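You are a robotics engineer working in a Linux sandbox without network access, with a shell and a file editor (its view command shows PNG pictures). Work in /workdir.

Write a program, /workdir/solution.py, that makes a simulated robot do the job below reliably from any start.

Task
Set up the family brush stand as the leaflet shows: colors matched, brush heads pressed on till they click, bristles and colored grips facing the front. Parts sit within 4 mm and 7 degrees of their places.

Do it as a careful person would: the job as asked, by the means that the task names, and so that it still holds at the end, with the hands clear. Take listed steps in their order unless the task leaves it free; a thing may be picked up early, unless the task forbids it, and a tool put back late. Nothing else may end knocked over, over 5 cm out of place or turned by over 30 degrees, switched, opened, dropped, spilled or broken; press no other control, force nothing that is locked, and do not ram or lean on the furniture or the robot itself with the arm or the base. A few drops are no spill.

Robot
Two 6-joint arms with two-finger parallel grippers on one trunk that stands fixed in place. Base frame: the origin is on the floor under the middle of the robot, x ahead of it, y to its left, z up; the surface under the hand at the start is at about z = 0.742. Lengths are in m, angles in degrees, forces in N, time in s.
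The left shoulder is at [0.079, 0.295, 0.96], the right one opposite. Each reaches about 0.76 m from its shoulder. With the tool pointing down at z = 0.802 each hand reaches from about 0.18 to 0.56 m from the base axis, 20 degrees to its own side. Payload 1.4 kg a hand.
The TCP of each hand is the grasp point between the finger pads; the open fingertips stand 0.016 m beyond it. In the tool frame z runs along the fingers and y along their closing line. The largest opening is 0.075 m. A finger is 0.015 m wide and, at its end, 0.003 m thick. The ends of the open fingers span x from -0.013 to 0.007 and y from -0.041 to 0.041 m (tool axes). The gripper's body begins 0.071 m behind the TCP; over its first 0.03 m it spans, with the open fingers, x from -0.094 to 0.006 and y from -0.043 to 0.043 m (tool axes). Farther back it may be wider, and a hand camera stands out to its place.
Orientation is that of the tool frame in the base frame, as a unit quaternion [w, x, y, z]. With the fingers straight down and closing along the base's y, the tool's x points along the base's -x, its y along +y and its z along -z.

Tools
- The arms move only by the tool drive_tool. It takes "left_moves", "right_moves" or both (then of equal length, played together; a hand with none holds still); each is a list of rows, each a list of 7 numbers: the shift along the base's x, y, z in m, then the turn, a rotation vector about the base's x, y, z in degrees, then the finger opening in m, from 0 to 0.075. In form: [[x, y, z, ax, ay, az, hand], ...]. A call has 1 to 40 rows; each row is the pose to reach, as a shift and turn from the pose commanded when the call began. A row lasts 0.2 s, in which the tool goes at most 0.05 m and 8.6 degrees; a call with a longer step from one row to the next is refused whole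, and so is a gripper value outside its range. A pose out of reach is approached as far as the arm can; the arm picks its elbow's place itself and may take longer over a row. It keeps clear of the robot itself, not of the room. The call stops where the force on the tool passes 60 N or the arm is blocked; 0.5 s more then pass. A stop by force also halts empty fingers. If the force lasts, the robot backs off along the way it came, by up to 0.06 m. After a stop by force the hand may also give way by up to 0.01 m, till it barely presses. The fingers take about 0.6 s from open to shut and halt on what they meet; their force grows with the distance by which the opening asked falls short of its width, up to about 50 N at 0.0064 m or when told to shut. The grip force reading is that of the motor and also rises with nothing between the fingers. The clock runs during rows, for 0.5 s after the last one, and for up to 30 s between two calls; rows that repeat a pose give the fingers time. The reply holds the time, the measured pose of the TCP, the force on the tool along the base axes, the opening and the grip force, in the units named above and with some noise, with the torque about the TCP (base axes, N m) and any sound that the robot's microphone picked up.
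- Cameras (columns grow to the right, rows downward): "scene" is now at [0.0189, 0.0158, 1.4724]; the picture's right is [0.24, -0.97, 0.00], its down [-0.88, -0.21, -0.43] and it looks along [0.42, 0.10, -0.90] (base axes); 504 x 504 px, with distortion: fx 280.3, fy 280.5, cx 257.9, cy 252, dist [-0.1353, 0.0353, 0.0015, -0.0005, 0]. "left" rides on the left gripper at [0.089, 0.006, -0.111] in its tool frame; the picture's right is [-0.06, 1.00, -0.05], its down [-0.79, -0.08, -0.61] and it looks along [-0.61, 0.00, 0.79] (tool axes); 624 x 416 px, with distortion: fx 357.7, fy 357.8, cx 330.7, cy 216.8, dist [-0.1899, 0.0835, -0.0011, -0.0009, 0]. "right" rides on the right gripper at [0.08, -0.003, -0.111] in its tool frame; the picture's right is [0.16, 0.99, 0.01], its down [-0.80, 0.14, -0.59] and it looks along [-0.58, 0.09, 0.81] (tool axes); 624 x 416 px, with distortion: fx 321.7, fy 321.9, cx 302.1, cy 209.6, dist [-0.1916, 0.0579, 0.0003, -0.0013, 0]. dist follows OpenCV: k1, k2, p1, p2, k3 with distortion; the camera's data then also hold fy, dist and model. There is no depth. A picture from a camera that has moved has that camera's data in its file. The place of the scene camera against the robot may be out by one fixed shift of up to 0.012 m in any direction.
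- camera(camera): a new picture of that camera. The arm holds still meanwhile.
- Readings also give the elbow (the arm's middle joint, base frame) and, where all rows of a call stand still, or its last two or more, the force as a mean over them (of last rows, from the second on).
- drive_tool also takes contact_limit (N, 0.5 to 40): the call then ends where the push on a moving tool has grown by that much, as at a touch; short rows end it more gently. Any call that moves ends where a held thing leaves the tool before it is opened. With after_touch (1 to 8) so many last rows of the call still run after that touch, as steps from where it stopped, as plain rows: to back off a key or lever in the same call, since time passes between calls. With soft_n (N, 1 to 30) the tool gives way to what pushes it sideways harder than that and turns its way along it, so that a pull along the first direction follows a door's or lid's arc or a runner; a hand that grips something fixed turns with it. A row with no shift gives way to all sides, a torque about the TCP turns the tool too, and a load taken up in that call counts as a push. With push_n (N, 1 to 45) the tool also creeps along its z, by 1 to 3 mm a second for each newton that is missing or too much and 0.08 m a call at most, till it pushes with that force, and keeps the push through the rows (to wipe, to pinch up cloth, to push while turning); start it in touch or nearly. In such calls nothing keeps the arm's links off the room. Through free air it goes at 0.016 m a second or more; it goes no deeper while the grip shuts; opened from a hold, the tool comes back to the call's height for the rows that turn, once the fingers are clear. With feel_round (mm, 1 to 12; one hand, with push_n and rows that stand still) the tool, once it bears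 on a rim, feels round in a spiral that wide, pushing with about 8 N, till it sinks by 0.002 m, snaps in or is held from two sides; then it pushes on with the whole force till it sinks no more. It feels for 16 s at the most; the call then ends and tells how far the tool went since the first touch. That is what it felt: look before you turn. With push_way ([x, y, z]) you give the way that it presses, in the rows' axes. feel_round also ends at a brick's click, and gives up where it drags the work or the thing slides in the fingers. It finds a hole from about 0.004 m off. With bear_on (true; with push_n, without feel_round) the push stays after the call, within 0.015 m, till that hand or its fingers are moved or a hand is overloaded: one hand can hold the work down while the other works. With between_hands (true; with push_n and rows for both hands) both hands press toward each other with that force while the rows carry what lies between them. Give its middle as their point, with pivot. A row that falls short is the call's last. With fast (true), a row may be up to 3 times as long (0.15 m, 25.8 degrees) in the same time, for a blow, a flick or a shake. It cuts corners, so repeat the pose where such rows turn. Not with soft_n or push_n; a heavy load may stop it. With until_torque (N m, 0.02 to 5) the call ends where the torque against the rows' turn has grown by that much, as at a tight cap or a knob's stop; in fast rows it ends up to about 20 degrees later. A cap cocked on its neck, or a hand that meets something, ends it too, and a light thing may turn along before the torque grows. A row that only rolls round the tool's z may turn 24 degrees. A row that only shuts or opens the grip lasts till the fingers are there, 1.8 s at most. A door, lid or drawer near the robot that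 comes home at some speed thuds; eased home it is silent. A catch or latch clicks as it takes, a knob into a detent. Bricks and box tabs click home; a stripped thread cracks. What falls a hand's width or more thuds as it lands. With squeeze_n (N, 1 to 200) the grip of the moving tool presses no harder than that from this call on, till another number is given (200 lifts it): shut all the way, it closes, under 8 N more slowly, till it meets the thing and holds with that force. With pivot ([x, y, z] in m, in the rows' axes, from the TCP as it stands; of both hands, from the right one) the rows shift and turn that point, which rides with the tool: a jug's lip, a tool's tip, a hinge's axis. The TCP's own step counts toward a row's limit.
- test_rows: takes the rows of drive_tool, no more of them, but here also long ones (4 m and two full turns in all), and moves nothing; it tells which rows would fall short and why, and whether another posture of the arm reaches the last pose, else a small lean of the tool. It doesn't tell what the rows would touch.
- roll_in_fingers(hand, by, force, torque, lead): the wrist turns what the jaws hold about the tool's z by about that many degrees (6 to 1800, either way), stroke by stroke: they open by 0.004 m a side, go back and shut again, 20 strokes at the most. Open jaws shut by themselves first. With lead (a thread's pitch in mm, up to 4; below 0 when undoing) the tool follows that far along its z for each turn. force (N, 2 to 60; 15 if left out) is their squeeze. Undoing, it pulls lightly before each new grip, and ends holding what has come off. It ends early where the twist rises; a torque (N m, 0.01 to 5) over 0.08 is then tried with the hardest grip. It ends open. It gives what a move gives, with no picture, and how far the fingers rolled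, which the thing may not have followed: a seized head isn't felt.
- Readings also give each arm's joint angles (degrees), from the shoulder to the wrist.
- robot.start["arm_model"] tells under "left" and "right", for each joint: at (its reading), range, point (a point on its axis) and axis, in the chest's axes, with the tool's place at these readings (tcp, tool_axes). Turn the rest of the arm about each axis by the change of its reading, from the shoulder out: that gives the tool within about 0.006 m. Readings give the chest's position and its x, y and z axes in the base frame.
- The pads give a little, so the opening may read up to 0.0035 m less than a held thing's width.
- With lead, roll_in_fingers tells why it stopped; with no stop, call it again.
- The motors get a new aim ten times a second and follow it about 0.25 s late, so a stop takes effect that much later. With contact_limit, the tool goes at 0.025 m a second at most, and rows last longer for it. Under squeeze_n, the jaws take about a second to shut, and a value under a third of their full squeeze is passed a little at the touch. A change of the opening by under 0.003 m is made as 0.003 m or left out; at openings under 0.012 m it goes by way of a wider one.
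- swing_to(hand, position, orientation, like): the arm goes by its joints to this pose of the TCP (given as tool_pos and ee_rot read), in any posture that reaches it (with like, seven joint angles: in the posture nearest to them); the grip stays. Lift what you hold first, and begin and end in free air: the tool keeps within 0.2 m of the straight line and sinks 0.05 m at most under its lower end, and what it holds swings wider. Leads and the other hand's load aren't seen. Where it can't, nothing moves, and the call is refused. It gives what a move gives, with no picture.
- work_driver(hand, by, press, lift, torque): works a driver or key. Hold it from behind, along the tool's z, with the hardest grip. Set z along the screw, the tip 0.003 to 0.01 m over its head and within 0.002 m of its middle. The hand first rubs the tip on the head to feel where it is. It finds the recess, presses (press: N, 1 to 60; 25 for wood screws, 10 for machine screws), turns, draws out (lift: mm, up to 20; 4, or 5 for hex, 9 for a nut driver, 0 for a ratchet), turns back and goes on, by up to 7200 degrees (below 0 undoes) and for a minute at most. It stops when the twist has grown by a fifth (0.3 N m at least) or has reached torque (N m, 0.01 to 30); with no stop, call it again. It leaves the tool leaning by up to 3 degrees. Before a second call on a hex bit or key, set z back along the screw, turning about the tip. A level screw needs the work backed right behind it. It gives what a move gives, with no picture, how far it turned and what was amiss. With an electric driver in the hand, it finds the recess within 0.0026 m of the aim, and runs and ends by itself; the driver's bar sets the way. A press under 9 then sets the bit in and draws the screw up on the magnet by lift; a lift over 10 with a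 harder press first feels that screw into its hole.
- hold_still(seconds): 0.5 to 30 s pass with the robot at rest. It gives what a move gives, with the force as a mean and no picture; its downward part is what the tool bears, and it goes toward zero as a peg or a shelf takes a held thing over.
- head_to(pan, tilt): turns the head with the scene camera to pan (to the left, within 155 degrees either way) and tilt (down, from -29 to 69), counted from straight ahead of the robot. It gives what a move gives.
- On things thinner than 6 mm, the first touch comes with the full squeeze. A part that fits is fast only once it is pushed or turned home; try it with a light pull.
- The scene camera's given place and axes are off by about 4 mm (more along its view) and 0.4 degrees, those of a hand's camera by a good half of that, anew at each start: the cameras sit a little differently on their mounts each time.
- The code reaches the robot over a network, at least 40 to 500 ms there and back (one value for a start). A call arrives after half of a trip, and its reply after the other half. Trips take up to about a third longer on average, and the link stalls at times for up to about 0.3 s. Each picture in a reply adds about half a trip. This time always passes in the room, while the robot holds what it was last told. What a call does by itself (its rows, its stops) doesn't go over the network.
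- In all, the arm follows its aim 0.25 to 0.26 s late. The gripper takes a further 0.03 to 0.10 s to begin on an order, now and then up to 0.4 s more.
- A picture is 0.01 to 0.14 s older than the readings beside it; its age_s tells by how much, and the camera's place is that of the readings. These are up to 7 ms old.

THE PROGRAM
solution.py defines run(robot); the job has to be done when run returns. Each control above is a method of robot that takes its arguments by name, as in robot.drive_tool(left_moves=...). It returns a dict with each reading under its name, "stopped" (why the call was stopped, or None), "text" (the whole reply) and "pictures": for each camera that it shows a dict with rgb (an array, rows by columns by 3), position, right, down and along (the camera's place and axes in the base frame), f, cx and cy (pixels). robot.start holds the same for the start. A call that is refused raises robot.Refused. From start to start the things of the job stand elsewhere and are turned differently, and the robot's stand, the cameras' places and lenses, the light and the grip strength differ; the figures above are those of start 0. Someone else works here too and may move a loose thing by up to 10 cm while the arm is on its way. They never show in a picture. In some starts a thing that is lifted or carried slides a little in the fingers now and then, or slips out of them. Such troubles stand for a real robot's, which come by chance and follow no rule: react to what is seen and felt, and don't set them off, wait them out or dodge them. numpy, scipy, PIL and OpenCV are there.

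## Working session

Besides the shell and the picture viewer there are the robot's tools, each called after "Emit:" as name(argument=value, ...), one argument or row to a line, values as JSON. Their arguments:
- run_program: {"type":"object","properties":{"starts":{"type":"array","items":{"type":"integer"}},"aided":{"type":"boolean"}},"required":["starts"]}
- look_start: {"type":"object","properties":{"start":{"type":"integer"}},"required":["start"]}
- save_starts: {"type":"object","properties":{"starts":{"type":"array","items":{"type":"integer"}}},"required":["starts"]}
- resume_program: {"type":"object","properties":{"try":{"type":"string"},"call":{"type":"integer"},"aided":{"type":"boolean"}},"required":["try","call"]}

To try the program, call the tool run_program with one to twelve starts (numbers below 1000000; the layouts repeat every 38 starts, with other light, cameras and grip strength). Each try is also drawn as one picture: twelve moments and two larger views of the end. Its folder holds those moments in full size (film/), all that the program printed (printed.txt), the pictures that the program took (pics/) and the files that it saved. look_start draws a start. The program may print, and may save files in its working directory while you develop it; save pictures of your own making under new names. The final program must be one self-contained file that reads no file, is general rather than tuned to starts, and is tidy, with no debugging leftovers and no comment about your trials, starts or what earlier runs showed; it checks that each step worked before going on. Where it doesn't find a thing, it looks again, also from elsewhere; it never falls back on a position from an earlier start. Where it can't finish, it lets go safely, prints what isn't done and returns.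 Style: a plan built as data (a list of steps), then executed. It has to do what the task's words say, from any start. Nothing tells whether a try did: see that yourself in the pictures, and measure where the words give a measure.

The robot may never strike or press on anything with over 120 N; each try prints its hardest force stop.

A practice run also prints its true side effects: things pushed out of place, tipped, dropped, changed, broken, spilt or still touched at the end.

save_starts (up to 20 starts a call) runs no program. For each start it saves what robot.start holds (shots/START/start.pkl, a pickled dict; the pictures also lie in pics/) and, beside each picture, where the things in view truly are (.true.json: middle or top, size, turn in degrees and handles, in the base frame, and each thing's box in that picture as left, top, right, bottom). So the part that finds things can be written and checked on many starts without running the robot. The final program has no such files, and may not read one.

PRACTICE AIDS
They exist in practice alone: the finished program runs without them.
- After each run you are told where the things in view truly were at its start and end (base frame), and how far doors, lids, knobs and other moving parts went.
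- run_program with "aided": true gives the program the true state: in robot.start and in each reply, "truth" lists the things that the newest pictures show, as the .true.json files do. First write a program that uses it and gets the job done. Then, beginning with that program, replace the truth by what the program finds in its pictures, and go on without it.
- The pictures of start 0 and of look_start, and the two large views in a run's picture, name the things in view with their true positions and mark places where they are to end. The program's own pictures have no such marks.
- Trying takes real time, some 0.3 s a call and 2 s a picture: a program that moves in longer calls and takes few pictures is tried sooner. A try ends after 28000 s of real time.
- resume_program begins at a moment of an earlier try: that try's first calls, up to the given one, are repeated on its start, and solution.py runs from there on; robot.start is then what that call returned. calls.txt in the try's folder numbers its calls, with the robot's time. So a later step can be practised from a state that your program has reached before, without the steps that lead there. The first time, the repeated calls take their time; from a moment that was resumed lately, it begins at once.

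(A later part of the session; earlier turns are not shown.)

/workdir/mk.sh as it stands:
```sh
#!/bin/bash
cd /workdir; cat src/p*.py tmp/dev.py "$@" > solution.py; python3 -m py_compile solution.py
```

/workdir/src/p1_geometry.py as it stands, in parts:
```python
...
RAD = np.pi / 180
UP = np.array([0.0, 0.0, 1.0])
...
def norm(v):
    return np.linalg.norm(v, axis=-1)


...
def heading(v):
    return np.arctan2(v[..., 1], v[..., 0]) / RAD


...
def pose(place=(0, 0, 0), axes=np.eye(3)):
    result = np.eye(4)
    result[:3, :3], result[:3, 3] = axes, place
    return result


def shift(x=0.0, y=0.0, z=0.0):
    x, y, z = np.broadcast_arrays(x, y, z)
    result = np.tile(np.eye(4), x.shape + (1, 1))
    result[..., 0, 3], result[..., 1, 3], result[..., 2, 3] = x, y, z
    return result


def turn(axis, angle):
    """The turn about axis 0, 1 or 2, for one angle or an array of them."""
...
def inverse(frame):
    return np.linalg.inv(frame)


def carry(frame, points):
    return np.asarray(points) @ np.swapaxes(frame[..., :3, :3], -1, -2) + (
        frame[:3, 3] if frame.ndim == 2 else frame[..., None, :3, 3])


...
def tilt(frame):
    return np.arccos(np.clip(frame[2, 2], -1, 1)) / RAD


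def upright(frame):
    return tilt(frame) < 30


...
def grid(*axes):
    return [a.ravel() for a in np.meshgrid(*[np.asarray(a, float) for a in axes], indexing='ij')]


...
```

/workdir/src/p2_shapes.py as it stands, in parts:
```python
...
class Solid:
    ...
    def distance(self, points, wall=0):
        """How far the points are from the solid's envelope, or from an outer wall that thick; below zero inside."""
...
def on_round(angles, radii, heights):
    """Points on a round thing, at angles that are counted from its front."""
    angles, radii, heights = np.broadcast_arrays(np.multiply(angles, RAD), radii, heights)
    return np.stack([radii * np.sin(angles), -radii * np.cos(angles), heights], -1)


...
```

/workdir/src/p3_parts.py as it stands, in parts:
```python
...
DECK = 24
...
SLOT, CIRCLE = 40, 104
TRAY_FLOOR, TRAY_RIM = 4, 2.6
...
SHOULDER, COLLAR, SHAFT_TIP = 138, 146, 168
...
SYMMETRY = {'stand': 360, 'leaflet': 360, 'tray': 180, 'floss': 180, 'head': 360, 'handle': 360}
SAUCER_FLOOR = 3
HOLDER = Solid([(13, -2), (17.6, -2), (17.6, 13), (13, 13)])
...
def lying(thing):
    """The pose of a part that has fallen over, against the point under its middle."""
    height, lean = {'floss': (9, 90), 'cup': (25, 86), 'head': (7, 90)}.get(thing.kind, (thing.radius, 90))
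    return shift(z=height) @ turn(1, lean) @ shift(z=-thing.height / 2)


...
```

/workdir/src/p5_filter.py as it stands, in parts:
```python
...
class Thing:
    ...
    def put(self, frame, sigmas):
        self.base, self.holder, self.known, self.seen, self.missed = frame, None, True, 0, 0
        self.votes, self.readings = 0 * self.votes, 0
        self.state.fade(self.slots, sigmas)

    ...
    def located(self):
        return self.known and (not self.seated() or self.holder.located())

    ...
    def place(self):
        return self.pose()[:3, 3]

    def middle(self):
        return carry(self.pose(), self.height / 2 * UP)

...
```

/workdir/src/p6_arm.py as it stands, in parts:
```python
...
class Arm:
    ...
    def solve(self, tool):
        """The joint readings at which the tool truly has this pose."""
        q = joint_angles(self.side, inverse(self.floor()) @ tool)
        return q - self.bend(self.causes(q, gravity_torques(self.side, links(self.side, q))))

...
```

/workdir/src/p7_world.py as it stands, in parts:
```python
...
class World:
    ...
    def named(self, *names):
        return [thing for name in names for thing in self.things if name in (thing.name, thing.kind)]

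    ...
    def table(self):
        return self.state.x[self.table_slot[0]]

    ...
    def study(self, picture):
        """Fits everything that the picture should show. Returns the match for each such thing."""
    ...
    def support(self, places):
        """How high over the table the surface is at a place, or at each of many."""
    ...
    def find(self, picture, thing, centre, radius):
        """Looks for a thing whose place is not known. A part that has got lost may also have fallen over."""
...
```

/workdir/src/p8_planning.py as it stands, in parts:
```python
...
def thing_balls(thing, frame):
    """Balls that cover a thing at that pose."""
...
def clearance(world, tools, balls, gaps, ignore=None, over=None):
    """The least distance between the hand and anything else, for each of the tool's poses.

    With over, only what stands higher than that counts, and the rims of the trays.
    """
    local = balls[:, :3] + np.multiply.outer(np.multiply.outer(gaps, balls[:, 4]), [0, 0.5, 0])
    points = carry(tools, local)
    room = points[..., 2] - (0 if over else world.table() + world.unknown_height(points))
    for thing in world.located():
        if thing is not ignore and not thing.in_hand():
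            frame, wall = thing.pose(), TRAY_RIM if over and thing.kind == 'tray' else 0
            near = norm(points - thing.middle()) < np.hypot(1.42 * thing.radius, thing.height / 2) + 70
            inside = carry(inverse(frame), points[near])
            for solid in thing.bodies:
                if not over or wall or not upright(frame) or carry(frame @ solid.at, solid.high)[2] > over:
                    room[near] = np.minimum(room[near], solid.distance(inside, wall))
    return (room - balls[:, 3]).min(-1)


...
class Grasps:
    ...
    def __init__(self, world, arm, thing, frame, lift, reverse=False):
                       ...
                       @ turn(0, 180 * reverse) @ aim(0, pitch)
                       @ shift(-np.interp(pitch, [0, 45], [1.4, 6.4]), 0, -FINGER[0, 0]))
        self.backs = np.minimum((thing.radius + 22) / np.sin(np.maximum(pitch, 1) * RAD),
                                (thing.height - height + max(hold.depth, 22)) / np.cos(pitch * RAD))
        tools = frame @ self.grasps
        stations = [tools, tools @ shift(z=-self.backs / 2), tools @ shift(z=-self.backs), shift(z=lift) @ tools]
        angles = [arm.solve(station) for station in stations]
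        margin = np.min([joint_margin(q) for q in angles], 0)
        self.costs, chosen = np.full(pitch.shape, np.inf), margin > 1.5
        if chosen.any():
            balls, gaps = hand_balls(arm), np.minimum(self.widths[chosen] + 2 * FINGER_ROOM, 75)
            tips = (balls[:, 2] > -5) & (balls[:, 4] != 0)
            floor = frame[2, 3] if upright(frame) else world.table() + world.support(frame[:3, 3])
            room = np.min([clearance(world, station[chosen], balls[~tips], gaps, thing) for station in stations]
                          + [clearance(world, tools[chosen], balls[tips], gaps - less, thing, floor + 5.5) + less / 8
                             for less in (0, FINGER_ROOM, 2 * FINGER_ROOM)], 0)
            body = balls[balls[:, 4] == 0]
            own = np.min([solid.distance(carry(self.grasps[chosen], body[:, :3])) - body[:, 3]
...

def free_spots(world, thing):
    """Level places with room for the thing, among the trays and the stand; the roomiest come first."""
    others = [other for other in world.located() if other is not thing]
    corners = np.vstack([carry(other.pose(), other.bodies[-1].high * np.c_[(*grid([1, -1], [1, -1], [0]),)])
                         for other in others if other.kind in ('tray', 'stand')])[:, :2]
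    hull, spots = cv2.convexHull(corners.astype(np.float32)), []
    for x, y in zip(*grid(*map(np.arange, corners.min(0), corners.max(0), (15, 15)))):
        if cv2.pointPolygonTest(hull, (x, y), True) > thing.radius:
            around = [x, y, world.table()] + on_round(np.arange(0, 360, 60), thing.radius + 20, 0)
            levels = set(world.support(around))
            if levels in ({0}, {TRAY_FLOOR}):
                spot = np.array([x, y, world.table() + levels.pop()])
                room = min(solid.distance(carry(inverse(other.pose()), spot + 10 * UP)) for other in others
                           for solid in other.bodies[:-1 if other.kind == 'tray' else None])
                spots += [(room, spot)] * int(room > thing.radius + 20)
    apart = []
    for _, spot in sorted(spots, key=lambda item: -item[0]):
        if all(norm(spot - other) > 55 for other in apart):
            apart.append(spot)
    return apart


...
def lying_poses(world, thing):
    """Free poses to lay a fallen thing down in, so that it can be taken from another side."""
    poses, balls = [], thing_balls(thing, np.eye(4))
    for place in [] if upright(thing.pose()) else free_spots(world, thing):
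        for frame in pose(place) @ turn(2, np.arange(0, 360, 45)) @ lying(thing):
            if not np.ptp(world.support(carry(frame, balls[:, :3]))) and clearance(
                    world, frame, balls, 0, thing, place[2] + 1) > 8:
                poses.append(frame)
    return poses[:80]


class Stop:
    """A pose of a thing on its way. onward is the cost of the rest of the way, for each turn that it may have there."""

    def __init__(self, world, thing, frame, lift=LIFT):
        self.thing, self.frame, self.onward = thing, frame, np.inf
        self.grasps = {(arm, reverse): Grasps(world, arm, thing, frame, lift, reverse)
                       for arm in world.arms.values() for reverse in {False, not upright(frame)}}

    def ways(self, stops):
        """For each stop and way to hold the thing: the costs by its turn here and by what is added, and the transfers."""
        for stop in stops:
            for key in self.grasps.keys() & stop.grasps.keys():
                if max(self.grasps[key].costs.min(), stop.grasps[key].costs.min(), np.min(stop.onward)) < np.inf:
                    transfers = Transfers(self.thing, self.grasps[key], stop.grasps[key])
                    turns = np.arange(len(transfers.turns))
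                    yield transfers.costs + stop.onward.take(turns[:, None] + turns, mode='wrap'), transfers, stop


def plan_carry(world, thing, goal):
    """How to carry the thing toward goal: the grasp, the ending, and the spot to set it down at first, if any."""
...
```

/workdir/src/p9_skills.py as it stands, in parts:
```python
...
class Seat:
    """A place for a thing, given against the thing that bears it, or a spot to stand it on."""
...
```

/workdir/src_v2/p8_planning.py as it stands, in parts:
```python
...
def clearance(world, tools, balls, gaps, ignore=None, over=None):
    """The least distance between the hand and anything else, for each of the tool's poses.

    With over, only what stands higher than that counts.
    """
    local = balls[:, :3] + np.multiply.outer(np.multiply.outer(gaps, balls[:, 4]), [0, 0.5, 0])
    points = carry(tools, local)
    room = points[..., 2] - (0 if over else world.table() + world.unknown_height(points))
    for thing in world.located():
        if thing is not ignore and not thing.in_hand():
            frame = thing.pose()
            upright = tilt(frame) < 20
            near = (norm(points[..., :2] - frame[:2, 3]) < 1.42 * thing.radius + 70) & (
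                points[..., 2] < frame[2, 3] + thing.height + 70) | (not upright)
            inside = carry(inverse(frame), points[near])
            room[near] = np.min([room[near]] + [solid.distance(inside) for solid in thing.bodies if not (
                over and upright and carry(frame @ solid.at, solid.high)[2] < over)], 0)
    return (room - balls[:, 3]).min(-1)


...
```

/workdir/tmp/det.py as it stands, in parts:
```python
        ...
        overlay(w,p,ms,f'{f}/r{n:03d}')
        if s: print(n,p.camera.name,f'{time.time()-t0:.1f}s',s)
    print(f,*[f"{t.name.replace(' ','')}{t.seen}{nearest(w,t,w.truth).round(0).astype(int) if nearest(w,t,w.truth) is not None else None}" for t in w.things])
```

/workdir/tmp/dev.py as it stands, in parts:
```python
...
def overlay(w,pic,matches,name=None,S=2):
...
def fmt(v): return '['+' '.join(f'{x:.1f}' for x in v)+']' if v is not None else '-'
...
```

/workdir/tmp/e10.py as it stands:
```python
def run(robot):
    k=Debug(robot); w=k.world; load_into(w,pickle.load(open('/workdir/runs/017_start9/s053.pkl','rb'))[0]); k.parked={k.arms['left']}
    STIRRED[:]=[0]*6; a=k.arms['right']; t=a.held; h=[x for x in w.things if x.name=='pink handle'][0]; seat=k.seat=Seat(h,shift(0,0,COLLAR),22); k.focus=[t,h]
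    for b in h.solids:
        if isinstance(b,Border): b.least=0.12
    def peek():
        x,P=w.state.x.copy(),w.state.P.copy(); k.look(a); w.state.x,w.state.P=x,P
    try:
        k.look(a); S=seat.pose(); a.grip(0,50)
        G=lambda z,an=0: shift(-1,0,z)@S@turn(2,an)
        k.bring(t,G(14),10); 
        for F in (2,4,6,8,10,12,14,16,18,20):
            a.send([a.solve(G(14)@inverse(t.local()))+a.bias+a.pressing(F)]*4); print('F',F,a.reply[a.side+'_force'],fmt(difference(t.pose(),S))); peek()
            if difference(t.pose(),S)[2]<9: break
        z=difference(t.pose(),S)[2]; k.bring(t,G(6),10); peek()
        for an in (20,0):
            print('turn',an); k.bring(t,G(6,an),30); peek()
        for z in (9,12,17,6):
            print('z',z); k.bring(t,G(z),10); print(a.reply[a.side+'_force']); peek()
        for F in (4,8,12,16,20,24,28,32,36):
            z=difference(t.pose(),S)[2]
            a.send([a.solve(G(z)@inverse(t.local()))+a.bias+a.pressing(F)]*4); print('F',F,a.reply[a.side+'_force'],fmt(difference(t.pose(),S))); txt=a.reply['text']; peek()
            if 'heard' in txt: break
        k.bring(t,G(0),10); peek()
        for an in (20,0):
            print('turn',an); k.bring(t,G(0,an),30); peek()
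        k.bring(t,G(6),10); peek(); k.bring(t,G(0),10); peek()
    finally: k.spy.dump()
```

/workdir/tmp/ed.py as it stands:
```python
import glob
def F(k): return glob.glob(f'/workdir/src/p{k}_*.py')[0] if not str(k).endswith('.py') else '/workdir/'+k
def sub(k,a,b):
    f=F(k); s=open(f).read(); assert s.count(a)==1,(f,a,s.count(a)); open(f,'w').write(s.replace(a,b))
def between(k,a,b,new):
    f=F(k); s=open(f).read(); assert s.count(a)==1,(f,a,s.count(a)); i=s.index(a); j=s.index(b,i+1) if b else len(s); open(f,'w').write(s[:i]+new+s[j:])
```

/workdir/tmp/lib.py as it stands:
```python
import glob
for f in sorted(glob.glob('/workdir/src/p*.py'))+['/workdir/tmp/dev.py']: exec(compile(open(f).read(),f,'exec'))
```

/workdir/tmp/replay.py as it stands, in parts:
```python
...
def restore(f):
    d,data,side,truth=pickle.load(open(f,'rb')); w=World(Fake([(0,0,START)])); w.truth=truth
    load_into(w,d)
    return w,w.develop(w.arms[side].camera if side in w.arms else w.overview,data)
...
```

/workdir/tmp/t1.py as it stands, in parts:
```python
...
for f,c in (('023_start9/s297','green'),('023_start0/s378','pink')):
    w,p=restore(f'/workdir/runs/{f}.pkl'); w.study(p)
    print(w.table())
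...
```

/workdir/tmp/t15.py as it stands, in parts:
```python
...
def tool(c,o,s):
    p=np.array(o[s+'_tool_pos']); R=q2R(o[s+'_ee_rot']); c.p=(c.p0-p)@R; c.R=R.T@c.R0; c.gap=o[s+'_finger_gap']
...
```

```bash
cd /workdir/tmp; sed -i 's/^SAUCER_FLOOR = 3$/SAUCER_FLOOR = 3.7/' ../src/p3_parts.py; cat > t5.py <<'E'
from replay import *
def show(w,t,goal):
    t0=time.time()
    try:
        g,e,s=plan_carry(w,t,goal); T=t.pose()@g.tool
        print(t.name,g.arm.side,'p',round(np.arccos(-g.tool[2,2])/RAD),'z',round(g.tool[2,3]),'q',fmt(g.arm.solve(T)),'->',fmt(g.arm.solve((goal if s is None else s)@e@g.tool)),None if s is None else (fmt(s[:3,3]),round(tilt(s))),f'{time.time()-t0:.1f}s')
    except Trouble as e: print(e,f'{time.time()-t0:.1f}s')
for f,c in (('024_start26/s268','green'),('024_start2/s423','blue'),('024_start2/s320','green')):
    w,p=restore(f'/workdir/runs/{f}.pkl'); w.study(p)
    show(w,w.named(c+' ring')[0],Seat(w.named(c+' handle')[0],shift(z=SHOULDER)).pose())
for n in (243,245,247):
    w,p=restore(f'/workdir/runs/024_start0/s{n}.pkl'); w.study(p); t=w.named('pink handle')[0]; t0=time.time(); t.known=False
    m=w.find(p,t,t.place(),300); print(n,time.time()-t0,m and (m.merit,m.share,t.middle(),tilt(t.pose()),heading(t.pose()[:3,2])),[(x['centre'],x['tilt']) for x in w.truth if 'pink tooth' in x['name']])
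    if m: show(w,t,Seat(w.named('stand')[0],shift(-112,0,24)).pose()); cv2.imwrite('a.png',overlay(w,p,{t:m},S=2))
E
python3 t5.py
```

```text
green ring right p 30 z 16 q [-18.7 12.7 154.0 -20.1 79.1 -18.2] -> [40.2 34.9 74.0 36.0 89.9 2.8] None 10.9s
blue ring left p 30 z 16 q [49.9 58.1 69.6 31.3 68.4 -42.4] -> [17.4 11.8 108.5 30.4 88.0 -3.5] None 0.6s
green ring right p 45 z 16 q [-25.3 31.2 127.1 14.4 43.8 -80.5] -> [47.1 52.7 50.5 28.6 83.9 -0.1] None 0.5s
243 7.780175685882568 (np.float64(2.5779886192928974), np.float64(1.0), array([439.16, 567.26, 759.23]), np.float64(92.04241157792734), np.float64(43.728926578986076)) [([0.443, 0.558, 0.758], 88)]
pink handle left p 90 z 61 q [-43.4 61.4 64.4 52.8 68.0 -1.0] -> [58.0 29.5 127.9 25.8 118.8 13.7] ('[207.2 191.7 761.7]', 90) 58.8s
245 6.330823659896851 (np.float64(2.387230852413633), np.float64(0.8333333333333334), array([434.14, 567.69, 757.57]), np.float64(85.62563578458995), np.float64(42.644981845410975)) [([0.443, 0.558, 0.758], 88)]
pink handle left p 80 z 81 q [-42.8 73.1 42.3 67.7 69.7 -5.5] -> [28.8 30.4 150.9 -80.1 135.4 10.4] None 15.9s
247 6.4076268672943115 (np.float64(2.225606276670418), np.float64(1.0), array([436.44, 563.46, 760.2 ]), np.float64(90.85692245709676), np.float64(42.587564849546325)) [([0.443, 0.558, 0.758], 88)]
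pink handle left p 90 z 61 q [-44.3 60.0 67.7 50.7 65.0 -3.2] -> [53.9 26.3 129.8 23.6 111.8 8.5] ('[207.3 191.7 761.5]', 90) 58.2s
```

```bash
cd /workdir/tmp; cat > e.py <<'E'
from ed import *
between(8,"            frame, wall = thing.pose()","    return (room - balls",'''            frame = thing.pose()
            near = norm(points - thing.middle()) < np.hypot(1.42 * thing.radius, thing.height / 2) + 70
            inside = carry(inverse(frame), points[near])
            for solid in thing.bodies:
                low = over and upright(frame) and carry(frame @ solid.at, solid.high)[2] < over
                if not low or thing.kind == 'tray':
                    room[near] = np.minimum(room[near], solid.distance(inside, TRAY_RIM if low else 0))
''')
sub(8,"        self.costs, chosen = np.full(pitch.shape, np.inf), margin > 1.5\n","        self.costs = np.full(pitch.shape, np.inf)\n        chosen = (margin > 1.5) & (np.abs(tools[..., 2, 1]) < 0.3) & (tools[..., 2, 2] < 0.05)\n")
between(8,"def free_spots(","    apart = []",'''def inland(world, points):
    """How far each point lies inside the area that the trays and the stand span, where the table is sure to be."""
    corners = [carry(thing.pose(), thing.bodies[-1].high * np.c_[(*grid([1, -1], [1, -1], [0]),)])[:, :2]
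               for thing in world.located() if thing.kind in ('tray', 'stand')]
    hull = cv2.convexHull(np.vstack(corners).astype(np.float32))
    return np.array([cv2.pointPolygonTest(hull, (x, y), True) for x, y, _ in points])


def free_spots(world, thing):
    """Level places with room for the thing; the roomiest come first."""
    others, spots = [other for other in world.located() if other is not thing], []
    places = np.c_[(*grid(np.arange(200, 650, 15), np.arange(-500, 500, 15), [world.table()]),)]
    for place in places[inland(world, places) > thing.radius + 10]:
        levels = world.support(place + on_round(np.arange(0, 360, 60), thing.radius + 20, 0))
        if not np.ptp(levels) and levels[0] < DECK:
            spot = place + levels[0] * UP
            room = min(solid.distance(carry(inverse(other.pose()), spot + 10 * UP)) for other in others
                       for solid in other.bodies[:-1 if other.kind == 'tray' else None])
            spots += [(room, spot)] * int(room > thing.radius + 20)
''')
sub(8,"norm(spot - other) > 55","norm(spot - other) > 65")
between(8,"            if not np.ptp(world.support(carry(frame, balls","\n\nclass Stop",'''            points = carry(frame, balls[:, :3])
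            if (not np.ptp(world.support(points)) and inland(world, points).min() > 15
                    and clearance(world, frame, balls, 0, thing, place[2] + 5.5) > 8):
                poses.append(frame)
    return poses[::len(poses) // 60 + 1]
''')
E
python3 e.py; python3 t5.py; cat > t6.py <<'E'
exec(open('t5.py').read().split('for f,c in')[0])
rng=np.random.default_rng(int(sys.argv[1]))
def snap(run,key):
    n=[l.split()[1] for l in open(f'/workdir/runs/{run}/out.txt') if l.startswith(' grasp') and key in l][0]; return f'/workdir/runs/{run}/s{int(n):03d}.pkl'
for run in sys.argv[2:]:
  for name,bearer,off in (('floss','stand',(SLOT,0,24)),('cup','saucer',(0,0,3.7)),('blue handle','stand',(-60,0,24)),('head','green handle',(0,0,146)),('blue ring','blue handle',(0,0,138))):
    for k in range(3):
        w,p=restore(snap(run,name)); t=w.named(name)[0]; goal=Seat(w.named(bearer)[0],shift(*off)).pose(); p0=t.place()
        while True:
            c=p0+(goal[:3,3]-p0)*rng.uniform(0,.8)+rng.normal(0,45,3); c[2]=w.table()+w.support(c); a=rng.uniform(-180,180); fr=pose(c)@turn(2,a)@lying(t)
            if w.support(c)<20 and clearance(w,fr,thing_balls(t,np.eye(4)),0,t,c[2]+5.5)>0: break
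        t.put(fr,[1]*6); print(fmt(c),round(a),end=' '); show(w,t,goal)
E
(timeout 550 python3 t6.py 1 024_start9 > t6a.txt 2>&1 &) ; timeout 500 python3 t6.py 2 024_start3 > t6b.txt 2>&1; sleep 5; cat t6a.txt t6b.txt
```

```text
green ring right p 0 z 16 q [-23.8 25.4 129.4 20.3 89.1 64.5] -> [38.4 38.3 106.6 30.4 88.1 0.5] ('[335.0 -95.0 743.5]', 0) 8.2s
blue ring left p 30 z 16 q [49.9 58.1 69.6 31.3 68.4 -42.4] -> [17.4 11.8 108.5 30.4 88.0 -3.5] None 0.7s
green ring right p 45 z 16 q [-25.3 31.2 127.1 14.4 43.8 -80.5] -> [47.1 52.7 50.5 28.6 83.9 -0.1] None 0.5s
243 7.538808345794678 (np.float64(2.5779886192928974), np.float64(1.0), array([439.16, 567.26, 759.23]), np.float64(92.04241157792734), np.float64(43.728926578986076)) [([0.443, 0.558, 0.758], 88)]
pink handle left p 90 z 61 q [-40.8 60.6 64.2 53.0 75.4 1.7] -> [53.7 21.2 136.2 9.7 101.5 -38.2] ('[275.0 184.0 761.7]', 90) 18.2s
245 7.264044284820557 (np.float64(2.387230852413633), np.float64(0.8333333333333334), array([434.14, 567.69, 757.57]), np.float64(85.62563578458995), np.float64(42.644981845410975)) [([0.443, 0.558, 0.758], 88)]
pink handle left p 80 z 81 q [-40.5 71.7 43.6 66.7 76.9 -1.7] -> [28.8 30.4 150.9 -80.1 135.4 10.4] None 12.0s
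247 6.956140756607056 (np.float64(2.225606276670418), np.float64(1.0), array([436.44, 563.46, 760.2 ]), np.float64(90.85692245709676), np.float64(42.587564849546325)) [([0.443, 0.558, 0.758], 88)]
pink handle left p 90 z 61 q [-39.1 58.1 67.9 50.7 79.9 2.3] -> [53.6 21.1 136.2 9.8 101.5 -38.3] ('[275.0 184.0 761.5]', 90) 17.3s
[497.5 269.8 753.4] -68 neither hand can bring the floss to its place 8.1s
[505.0 155.0 749.4] -71 floss left p 85 z 32 q [24.5 66.7 49.3 65.5 91.8 -44.9] -> [-23.5 31.7 115.0 33.6 84.3 67.7] ('[380.0 347.0 762.4]', 90) 8.1s
[470.1 177.1 749.4] 169 floss left p 90 z 35 q [16.7 51.4 78.2 48.6 88.3 7.2] -> [-6.7 26.3 122.6 29.4 88.7 -95.3] ('[380.0 347.0 762.4]', 90) 7.9s
[379.4 302.1 754.2] -10 cup left p 90 z 62 q [8.5 31.3 110.8 32.0 103.2 -0.3] -> [11.6 18.6 129.6 22.0 85.9 -76.6] ('[380.0 334.7 776.4]', 86) 7.8s
[455.8 237.3 754.2] 121 cup left p 45 z 71 q [-16.0 35.3 129.5 1.1 49.5 110.5] -> [26.9 43.6 82.8 7.0 90.4 4.3] None 0.3s
[433.4 234.1 754.2] 167 neither hand can bring the cup to its place 9.0s
[535.4 134.0 750.1] -19 blue handle left p 90 z 61 q [17.0 70.2 41.8 66.5 80.7 -0.3] -> [16.4 48.8 83.1 46.2 88.2 17.8] ('[386.0 175.0 764.2]', 90) 26.1s
[417.2 152.1 750.1] 0 blue handle left p 75 z 82 q [13.9 55.8 76.4 57.7 70.4 11.6] -> [39.6 22.9 152.5 -71.8 104.1 6.4] None 1.9s
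[615.1 301.5 750.1] 110 blue handle left p 70 z 99 q [-11.7 62.3 64.3 41.1 70.1 100.2] -> [42.6 14.6 147.1 -51.4 113.4 11.9] None 2.0s
[411.1 -38.1 749.6] -19 head left p 90 z 12 q [41.1 59.3 63.2 52.6 80.8 23.6] -> [14.4 61.9 58.6 64.9 86.3 105.6] ('[515.0 123.2 756.6]', 90) 27.4s
[464.0 -150.9 753.6] -123 head left p 100 z 5 q [39.3 70.4 44.6 46.9 79.5 97.8] -> [18.3 49.7 85.6 54.8 92.0 20.7] ('[401.8 190.0 756.6]', 90) 27.6s
[389.6 -19.9 749.6] -137 head left p 55 z 28 q [60.2 63.2 69.9 53.4 121.6 -73.3] -> [56.3 48.9 97.9 -23.7 97.3 8.7] ('[410.0 -170.0 753.6]', 0) 14.3s
[400.4 -149.0 753.8] -85 blue ring right p 70 z 12 q [7.2 33.4 120.9 19.8 71.3 92.7] -> [45.0 18.3 126.2 -32.2 91.9 1.2] None 0.4s
[360.5 -30.0 749.8] 38 blue ring right p 90 z 7 q [35.1 52.5 78.0 52.6 75.5 -2.9] -> [37.4 31.0 136.0 -74.9 69.5 0.9] None 0.4s
[419.8 -143.8 753.8] -41 blue ring right p 90 z 7 q [13.5 35.6 109.6 25.0 82.3 56.1] -> [37.4 31.0 136.0 -74.9 69.5 0.9] None 0.4s
[498.5 121.8 740.6] 57 neither hand can bring the floss to its place 8.9s
[526.4 81.9 736.6] -113 neither hand can bring the floss to its place 8.9s
[456.8 258.7 740.6] 52 floss left p 75 z 34 q [-4.2 58.2 73.8 57.5 79.9 46.4] -> [-11.7 41.2 107.4 33.7 76.4 77.5] ('[425.0 257.0 749.6]', 90) 8.8s
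[492.6 65.9 736.6] -41 cup right p 80 z 65 q [31.7 73.2 39.2 52.1 79.1 67.8] -> [21.1 56.5 96.4 -56.1 67.7 -8.5] None 0.2s
[469.1 127.4 740.6] 120 cup left p 95 z 56 q [31.6 55.3 74.4 50.4 108.1 -28.7] -> [14.1 38.2 105.9 37.6 99.6 -76.2] ('[425.0 225.3 762.9]', 86) 5.4s
[398.4 36.4 736.6] 1 cup left p 75 z 66 q [27.0 63.1 60.8 58.5 72.3 24.9] -> [28.4 57.0 89.3 -42.7 87.8 -1.0] None 0.2s
[412.4 69.3 736.1] -165 blue handle left p 65 z 100 q [51.7 47.7 103.0 32.0 119.3 -116.1] -> [52.0 40.0 100.4 -14.7 135.2 26.9] None 1.5s
[417.2 17.9 736.1] -6 blue handle left p 80 z 81 q [30.2 66.7 56.8 59.1 72.9 21.4] -> [54.7 48.2 109.6 -51.7 143.0 13.0] None 1.3s
[472.7 41.2 736.1] -147 blue handle left p 70 z 66 q [40.9 51.8 90.7 24.0 107.9 -107.0] -> [56.0 55.8 76.9 15.4 157.0 56.1] None 1.2s
[498.9 -157.1 736.5] 101 head right p 90 z 8 q [9.7 46.7 92.9 29.8 89.6 84.6] -> [47.4 36.5 113.5 16.2 100.1 -48.2] ('[365.0 -73.2 743.5]', 90) 30.6s
[512.5 -209.2 736.5] 137 neither hand can bring the head to its place 27.7s
[528.8 -160.4 736.5] -107 head right p 80 z 15 q [11.0 60.5 68.6 49.9 77.4 113.8] -> [27.9 29.7 129.3 6.3 84.0 113.6] ('[365.0 -73.2 743.5]', 90) 26.9s
[478.5 -290.6 740.5] -176 blue ring right p 90 z 2 q [8.3 54.6 77.1 46.5 104.8 -0.1] -> [21.3 28.8 128.0 6.2 83.5 62.7] ('[367.9 -127.9 745.5]', 90) 14.9s
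[450.1 -225.5 736.5] -118 blue ring right p 75 z 11 q [1.6 32.0 127.6 3.2 80.6 115.9] -> [36.8 16.3 140.2 -54.5 105.2 0.7] None 8.2s
[494.5 -223.3 736.5] 131 blue ring right p 75 z 11 q [24.5 55.2 81.9 49.9 108.3 -111.7] -> [36.8 16.3 140.2 -54.5 105.2 0.7] None 0.4s
```

```bash
cd /workdir && ./mk.sh && wc -l src/*.py tmp/dev.py solution.py && ls runs | tail -8 && df -h . | tail -1
```

```text
   204 src/p1_geometry.py
   126 src/p2_shapes.py
    80 src/p3_parts.py
   179 src/p4_pictures.py
   234 src/p5_filter.py
   192 src/p6_arm.py
   340 src/p7_world.py
   292 src/p8_planning.py
   465 src/p9_skills.py
    30 src/pa_plan.py
   123 tmp/dev.py
  2265 solution.py
  4530 total
023_start0
023_start9
024_start0
024_start13
024_start2
024_start26
024_start3
024_start9
/dev/vda        252G  4.0G   78G   5% /
```

```bash
cd /workdir && cat src/p9_skills.py | head -420
```

```text
# ---------------------------------------------------------------- looking

HEAD_VIEWS = [(3, 58), (20, 55), (-15, 55), (3, 45), (3, 68)]
# Distance, azimuth (against the line from the shoulder) and pitch of the views for a search.
SEARCH_VIEWS = [(370, 0, 10), (360, 35, 20), (360, -35, 20), (290, 15, 0), (290, -60, 20), (290, 60, 20)]


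class Scout:
    """Moves the hands about and finds things with the cameras."""

    def __init__(self, robot):
        self.robot, self.world = robot, World(robot)
        self.arms, self.picture = list(self.world.arms.values()), None
        self.parked = set()

    def look(self, arm):
        self.picture = self.world.shoot(arm.camera)
        return self.world.study(self.picture)

    def go(self, arm, tool, opening):
        goal = arm.solve(tool)
        if joint_margin(goal) < -1.5:
            raise Trouble('the place is out of reach')
        arm.follow(route(self.world, arm, goal, opening), 110 if arm.held else 170, opening=opening)

    def park(self, arm):
        if arm not in self.parked:
            side = SIDES[arm.side]
            self.go(arm, shift(285, 440 * side, 1025) @ aim(28 * side, 25), arm.opening)
            self.parked.add(arm)

    def clear_hands(self):
        for arm in self.arms:
            self.park(arm)

    def travel(self, arm, tool, opening=None):
        for other in self.arms:
            if other is not arm:
                self.park(other)
        self.parked.discard(arm)
        self.go(arm, tool, arm.opening if opening is None else opening)

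    def view(self, arm, target, distance, swing, pitch):
        """Looks at a place with one hand's camera. Returns the matches, or None if there is no such view."""
        azimuth = heading(target - shoulder(arm.side)) + swing + RANDOM.uniform(-8, 8)
        tool = viewpoint(self.world, arm, target, distance, azimuth, pitch)[1]
        if tool is None:
            return None
        self.travel(arm, tool, 75)
        return self.look(arm)

    def inspect(self, thing, azimuth=None, pitch=25, distance=190):
        """Looks at a thing from close by, with the hand that has the better view. Tells whether it is there."""
        target, options = thing.middle(), []
        for arm in self.arms:
            way = heading(target - shoulder(arm.side)) + RANDOM.uniform(-40, 40) if azimuth is None else azimuth
            shortfall, tool = viewpoint(self.world, arm, target, distance + thing.radius, way, pitch)
            options.append((shortfall + (arm in self.parked), arm, tool))
        _, arm, tool = min(options, key=lambda option: option[0])
        if tool is None:
            raise Trouble(f'there is no view of the {thing.name}')
        self.travel(arm, tool, 75)
        match = self.look(arm).get(thing)
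        return bool(match and match.good)

    def overlook(self, things):
        """Looks for large things with the scene camera."""
        self.clear_hands()
        for pan, dip in HEAD_VIEWS:
            self.robot.head_to(pan=pan, tilt=dip)
            picture = self.world.shoot(self.world.overview)
            self.world.study(picture)
            for thing in things:
                if not thing.known:
                    self.world.find(picture, thing, np.array([700 if thing.kind == 'leaflet' else 440, 70]),
                                    480 if thing.kind == 'tray' else 280)
            if all(thing.known for thing in things):
                return

    def spot(self, things, centre, radius):
        """Looks for the things in the last picture, and drops finds that it does not bear out."""
        for thing in things:
            if thing.known and not thing.holder and thing.missed >= np.clip(thing.seen, 1, 2):
                thing.known = False
            if not thing.known:
                self.world.find(self.picture, thing, centre, radius)

    def search(self, things, centre, radius, views=SEARCH_VIEWS, times=2):
        """Looks at a place from several sides, till each of the things has been seen there so many times."""
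        centre = np.r_[centre[:2], self.world.table() + 10]
        arm = min(self.arms, key=lambda arm: norm(centre - shoulder(arm.side)))
        for view in views:
            if all(thing.known and thing.seen >= times for thing in things):
                break
            if self.view(arm, centre, *view) is not None:
                self.spot(things, centre, radius)

    def search_everywhere(self, things):
        for centre in zip(*grid([340, 530], [30, -200, 260, -420, 480])):
            self.search(things, np.array(centre), 200, SEARCH_VIEWS[1:4])
        for thing in things:
            if not thing.known:
                raise Trouble(f'the {thing.name} is nowhere to be seen')

    def survey(self):
        """Finds all the things of the job."""
        world = self.world
        for kind in ('leaflet', 'stand', 'tray', 'tray', 'cup', 'floss', 'saucer', 'head', 'head', 'head'):
            world.add(kind)
        for colour in COLOURS:
            world.add('handle', colour)
            world.add('ring', colour)
        self.overlook(world.named('leaflet', 'stand', 'tray'))
        stand = world.named('stand')[0]
        for arm, kinds in zip(self.arms, (('cup', 'floss', 'handle'), ('saucer', 'ring', 'head'))):
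            if stand.known:
                self.view(arm, stand.place(), 370, 20, 25)
            trays = [tray for tray in world.named('tray') if tray.known]
            for tray in sorted(trays, key=lambda tray: -SIDES[arm.side] * tray.place()[1]):
                self.search(world.named(*kinds), tray.place(), 220, times=3)
        self.search_everywhere([thing for thing in world.things if thing.kind not in SCENERY])
        for tray in trays:
            world.furnish(tray, min(world.named('handle', 'head'), key=lambda t: norm(t.place() - tray.place())).kind)

    def recognise(self, thing):
        """Tells whether the thing is at or near the place where it should be."""
        for distance, leeway in ((190, 0), (240, 3), (170, 5)):
            thing.loosen([leeway] * 6 if thing.radius < 50 else [leeway, leeway, 0, 0, 0, leeway / 2])
            if self.inspect(thing, distance=distance):
                thing.missed = 0
                return True
        return False

    def relocate(self):
        """Finds the things again that are no longer where they were seen."""
        for thing in self.world.things:
            if thing.known and thing.missed > 2 and not thing.holder and thing.kind not in SCENERY:
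                thing.known = self.recognise(thing)
        for thing in self.world.things:
            if not thing.known and thing.kind not in SCENERY:
                self.search([thing], thing.place(), MOVED_BY + thing.height, times=3)
                if not thing.known and thing.kind == 'stand':
                    self.overlook([thing])
                self.search_everywhere([thing])

    def read_turn(self, thing):
        """Looks at a handle's grip or a head's bristles till it is clear which way they face."""
        pitch, distance, wanted = (35, 180, 1) if thing.kind == 'handle' else (10, 150, 2)
        thing.readings = 0
        for count, swing in enumerate((25, -25, 60, -60, 0, 100, -100)):
            self.inspect(thing, yaw(thing.pose()) + 90 + swing, pitch, distance)
            if thing.kind == 'head' and not thing.seated() and not (count and thing.readings):
                self.world.read_bristles(self.picture, thing)
            if thing.missed > 1 and not thing.seated():
                thing.known = False
                raise Trouble(f'the {thing.name} is not where it was')
            if thing.readings >= wanted and thing.doubt() < 1.5:
                return


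# ---------------------------------------------------------------- handling

FIT_LENGTH = 14     # a head has to be pressed over the last part of its way
FLEX = 0.3          # mm by which the hand gives way unseen for each N
TURN_SLACK = 2
# Where to try to put a thing in, along and across the line of sight.
TRIALS = [(0, 0), (0, 0), (2, 0), (-2, 0), (0, 2), (0, -2), (4, 0), (-4, 0)]


class Seat:
    """A place for a thing, given against the thing that bears it, or a spot to stand it on."""

    def __init__(self, bearer, offset):
        self.bearer, self.offset = bearer, offset

    def pose(self):
        if not self.bearer:
            return self.offset
        to_front = turn(2, -yaw(self.bearer.local()) if self.bearer.seated() else 0)
        return self.bearer.pose() @ to_front @ self.offset

    def height(self, thing):
        return thing.place()[2] - self.pose()[2, 3]

    def holds(self, thing):
        off = inverse(self.pose()) @ thing.pose()
        return norm(off[:2, 3]) < 3 and abs(off[2, 3]) < 2.6 and tilt(off) < 4

    def turn_left(self, thing):
        """The turn that would make the thing face the front."""
        return wrap(yaw(self.pose()) - yaw(thing.pose()), SYMMETRY[thing.kind]) if thing.kind in SYMMETRY else 0


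class Worker(Scout):
    """Picks things up and puts them in their places."""

    def __init__(self, robot):
        super().__init__(robot)
        self.seats, self.last_grasp, self.taken_from = {}, None, None

    def confirm(self, arm, thing, place):
        match = self.look(arm).get(thing)
        if match and match.share > 0.3 and not match.good or norm(thing.place() - place) > 12:
            thing.missed += 3
            raise Trouble(f'the {thing.name} is not where it was')

    def grasp(self, thing, grasp):
        arm, place = grasp.arm, thing.place()
        self.travel(arm, thing.pose() @ grasp.tool @ shift(z=-grasp.back), grasp.opening)
        for back in (0.4 * grasp.back, 0):
            self.confirm(arm, thing, place)
            self.last_grasp = grasp
            arm.glide(thing.pose() @ grasp.tool @ shift(z=-back), 30)
        self.look(arm)
        arm.settle(thing.pose() @ grasp.tool, [1.3, 1.3, 1.2, 3, 3, 4], tries=6)
        arm.grip(0, HOLDS[thing.kind].squeeze)
        if abs(arm.gap - grasp.width) > 4.5:
            thing.missed += 3
            raise Trouble(f'the fingers missed the {thing.name}')
        thing.loosen([0.8, 0.8, 0.4, 1.2, 1.2, 1] if upright(thing.pose()) else [2, 2, 1, 3, 3, 3])
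        self.taken_from = thing.pose()
        thing.pass_to(arm)
        self.centre_in_fingers(thing)
        self.look(arm)

    def centre_in_fingers(self, thing):
        """Tells the filter that the thing's axis lies midway between the pads."""
        state, local = self.world.state, thing.local()
        state.loosen(thing.slots, [0, 2, 0, 0, 0, 0])
        level = (np.array([0, 0, 8]) - local[:3, 3]) @ local[:3, 2]
        arms = np.outer([level - 15, level + 15], local[:3, 2])
        rows = state.pick(thing.slots, np.array([lever(arm)[1] for arm in arms]))
        state.tell(rows, -local[1, 3] - arms[:, 1], [0.3, 0.3])

    def still_held(self):
        return self.last_grasp.arm.gap > 0.6 * self.last_grasp.width

    def watch(self, thing):
        """Checks that the thing is still in the fingers and looks how it sits there."""
        if not self.still_held():
            raise Trouble(f'the {thing.name} has slipped out of the fingers')
        self.look(thing.holder)

    def release(self):
        grasp, self.last_grasp = self.last_grasp, None
        arm, thing = grasp.arm, grasp.arm.held
        arm.relax()
        if thing:
            thing.pass_to(None)
            thing.loosen([1, 1, 1.5, 1.5, 1.5, 1])
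        arm.grip(grasp.opening)
        arm.back_off(grasp.back)
        match = self.look(arm).get(thing)
        if thing and not (match and match.good):
            thing.missed += 3

    def bring(self, thing, frame, speed=30, force=0.0):
        thing.holder.glide(frame @ inverse(thing.local()), speed, force)

    def line_up(self, thing, seat, offset, tolerance):
        """Holds the thing at an offset from its seat, going by the pictures."""
        limits = [tolerance, tolerance, 1.6, 2.5, 2.5, 1.6 if thing.kind in SYMMETRY else 6]
        for _ in range(3):
            self.watch(thing)
            goal = pose(offset) @ seat.pose()
            if norm(difference(goal, thing.pose()) / limits) < 1.2:
                break
            thing.holder.settle(goal, limits, thing.local(), 8)

    def sink(self, thing, seat, height, leeway, forces):
        """Lowers the thing straight down to a height over its seat, and tells whether it got there."""
        for force in forces:
            self.bring(thing, shift(z=height - seat.height(thing)) @ thing.pose() if height else seat.pose(), 12, force)
            if seat.height(thing) < height + leeway + 1:
                self.watch(thing)
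            if seat.height(thing) < height + leeway:
                return True
        return False

    def insert(self, thing, seat):
        """Brings the held thing into its seat; a head only as far as it goes without pressing."""
        arm, depth = thing.holder, HOLDS[thing.kind].depth
        place = seat.bearer.place()
        self.travel(arm, shift(z=depth + HOVER) @ seat.pose() @ inverse(thing.local()))
        self.watch(thing)
        along, start = unit((thing.place() - arm.camera.pose()[:3, 3]) * [1, 1, 0]), depth
        for count, (ahead, aside) in enumerate(TRIALS):
            offset = ahead * along + aside * np.cross(UP, along) + (start + 3) * UP
            self.bring(thing, pose(offset) @ seat.pose())
            self.line_up(thing, seat, offset, 0.6)
            if seat.bearer.missed > 1 or norm(seat.bearer.place() - place) > 15:
                seat.bearer.missed += 3
                raise Trouble(f'the {seat.bearer.name} is not where it was')
            entered = depth < 7 or start < depth - 7 or self.sink(thing, seat, depth - 7, 4, (0.3, 3))
            if entered and (thing.kind == 'head' or self.sink(thing, seat, 0, 2.8, (2, 5)) or count > 1):
                return
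            start = seat.height(thing) if entered else depth
        raise Trouble(f'the {thing.name} does not go in')

    def press(self, head, seat):
        """Presses a head onto its shaft, harder and harder, till it clicks."""
        arm, clicks, force = head.holder, head.holder.clicks, 0
        home = seat.pose() @ inverse(head.local())
        arm.grip(0, 200)
        while arm.clicks == clicks and force < 52 and tilt(head.pose()) < 7 and self.still_held():
            height = np.clip(seat.height(head) + FLEX * force - 3, 0, FIT_LENGTH)
            force += 4
            arm.bear(shift(z=height) @ home, force)
        height = np.clip(seat.height(head) + FLEX * force, 0, FIT_LENGTH)
        arm.bear(shift(z=height) @ home, 1)
        self.watch(head)
        if arm.clicks == clicks and seat.height(head) > 2:
            raise Trouble('the head does not click')

    def stand_on(self, thing, spot):
        """Stands the held thing on a free spot."""
        seat = Seat(None, spot)
        self.travel(thing.holder, shift(z=LIFT) @ spot @ inverse(thing.local()))
        self.watch(thing)
        self.bring(thing, shift(z=5) @ spot)
        self.touch_down(thing, seat)

    def touch_down(self, thing, seat):
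        self.line_up(thing, seat, 2.5 * UP, 1.2)
        self.sink(thing, seat, -0.5, 2.5, (0.7, 2))
        self.release()
        self.world.rest(thing)

    def twist(self, thing, angle):
        """Turns a thing where it stands, as far toward angle as one grasp allows."""
        grasp, amount = plan_stroke(self.world, thing, angle)
        start = yaw(thing.pose())
        self.grasp(thing, grasp)
        arm, foot = grasp.arm, pose(thing.place())
        angles = start + np.linspace(0, amount, int(abs(amount) / 4) + 2)
        arm.follow(arm.solve(shift(z=2.5) @ foot @ turn(2, angles) @ inverse(thing.local())), 60)
        self.touch_down(thing, Seat(None, foot @ turn(2, angles[-1])))

    def advance(self, thing, seat):
        """Does one thing that brings a part nearer to sitting in its seat."""
        self.world.rest(thing)
        if not upright(thing.pose()):
            self.inspect(thing)
        elif thing.kind == 'head':
            self.read_turn(thing)
        grasp, ending, spot = plan_carry(self.world, thing, seat.pose())
        if thing.kind == 'head' and spot is None and abs(yaw(ending)) > 1:
            self.twist(thing, -yaw(ending))
            return
        self.grasp(thing, grasp)
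        self.bring(thing, shift(z=LIFT) @ thing.pose())
        self.watch(thing)
        if spot is not None:
            self.stand_on(thing, spot @ ending)
            return
        self.insert(thing, Seat(seat.bearer, seat.offset @ ending))
        if thing.kind == 'head':
            self.press(thing, seat)
        seat.bearer.loosen([0.4, 0.4, 0, 0, 0, 1 if seat.bearer.seated() else 0.1])
        self.release()

    def fasten(self, thing, seat):
        """Tells the filter that the thing stands upright in its seat and moves with what bears it."""
        state, play = self.world.state, HOLDS[thing.kind].play
        thing.pass_to(seat.bearer)
        thing.loosen([0.3, 0.3, 0.7, 0.5, 0.5, 0])
        errors = difference(seat.offset @ turn(2, yaw(thing.local())), thing.local())
        state.tell(state.pick(thing.slots[:5]), errors[:5], [play, play, 0.2, 0.12, 0.12])
        self.seats[thing] = seat

    def work_on(self, thing, seat):
        """Does what the part needs next, and tells whether it is finished."""
        self.relocate()
        if not thing.seated():
            if not seat.holds(thing) and norm(thing.place() - seat.pose()[:3, 3]) < 15:
                self.inspect(thing)
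            if not seat.holds(thing):
                self.advance(thing, seat)
                return False
            self.fasten(thing, seat)
        return thing.kind != 'handle' or self.turn_to_front(thing)

    def turn_to_front(self, handle):
        """Tells whether a handle, and its head if it has one, face the front. If not, it turns them."""
        parts = [handle] + [head for head in self.world.named('head') if head.holder is handle]
        if abs(self.seats[handle].turn_left(handle)) < 20 + 2 * handle.doubt():
            for part in parts:
                self.read_turn(part)
        turns = [self.seats[part].turn_left(part) for part in parts]
        if abs(np.mean(turns)) < TURN_SLACK or len(parts) > 1 and np.abs(turns).max() < 2 * TURN_SLACK:
            return True
        self.twist(handle, np.mean(turns))
        return False

    def fit(self, thing, seat):
        """Gets one part into its seat, facing the front."""
        mishaps = 0
        for _ in range(20):
            try:
                self.recover(seat)
                if self.work_on(thing, seat):
                    return
            except Trouble:
                mishaps += 1
                if mishaps > 5:
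                    raise
        raise Trouble(f'the {thing.name} does not sit right')

    def assemble(self, *parts):
        """Fits parts that are given as (name, name of the bearer, place on the bearer); the farthest comes first."""
        jobs = [(name, Seat(self.world.named(bearer)[0], shift(*place))) for name, bearer, place in parts]
        for name, seat in sorted(jobs, key=lambda job: -job[1].pose()[0, 3]):
            spare = [thing for thing in self.world.named(name) if thing not in self.seats]
            self.fit(min(spare, key=lambda thing: norm(thing.place() - seat.pose()[:3, 3])), seat)

    def check(self, *kinds):
        """Looks at the fitted parts of those kinds once more, and puts right what has shifted."""
        for thing in self.world.named(*kinds):
```

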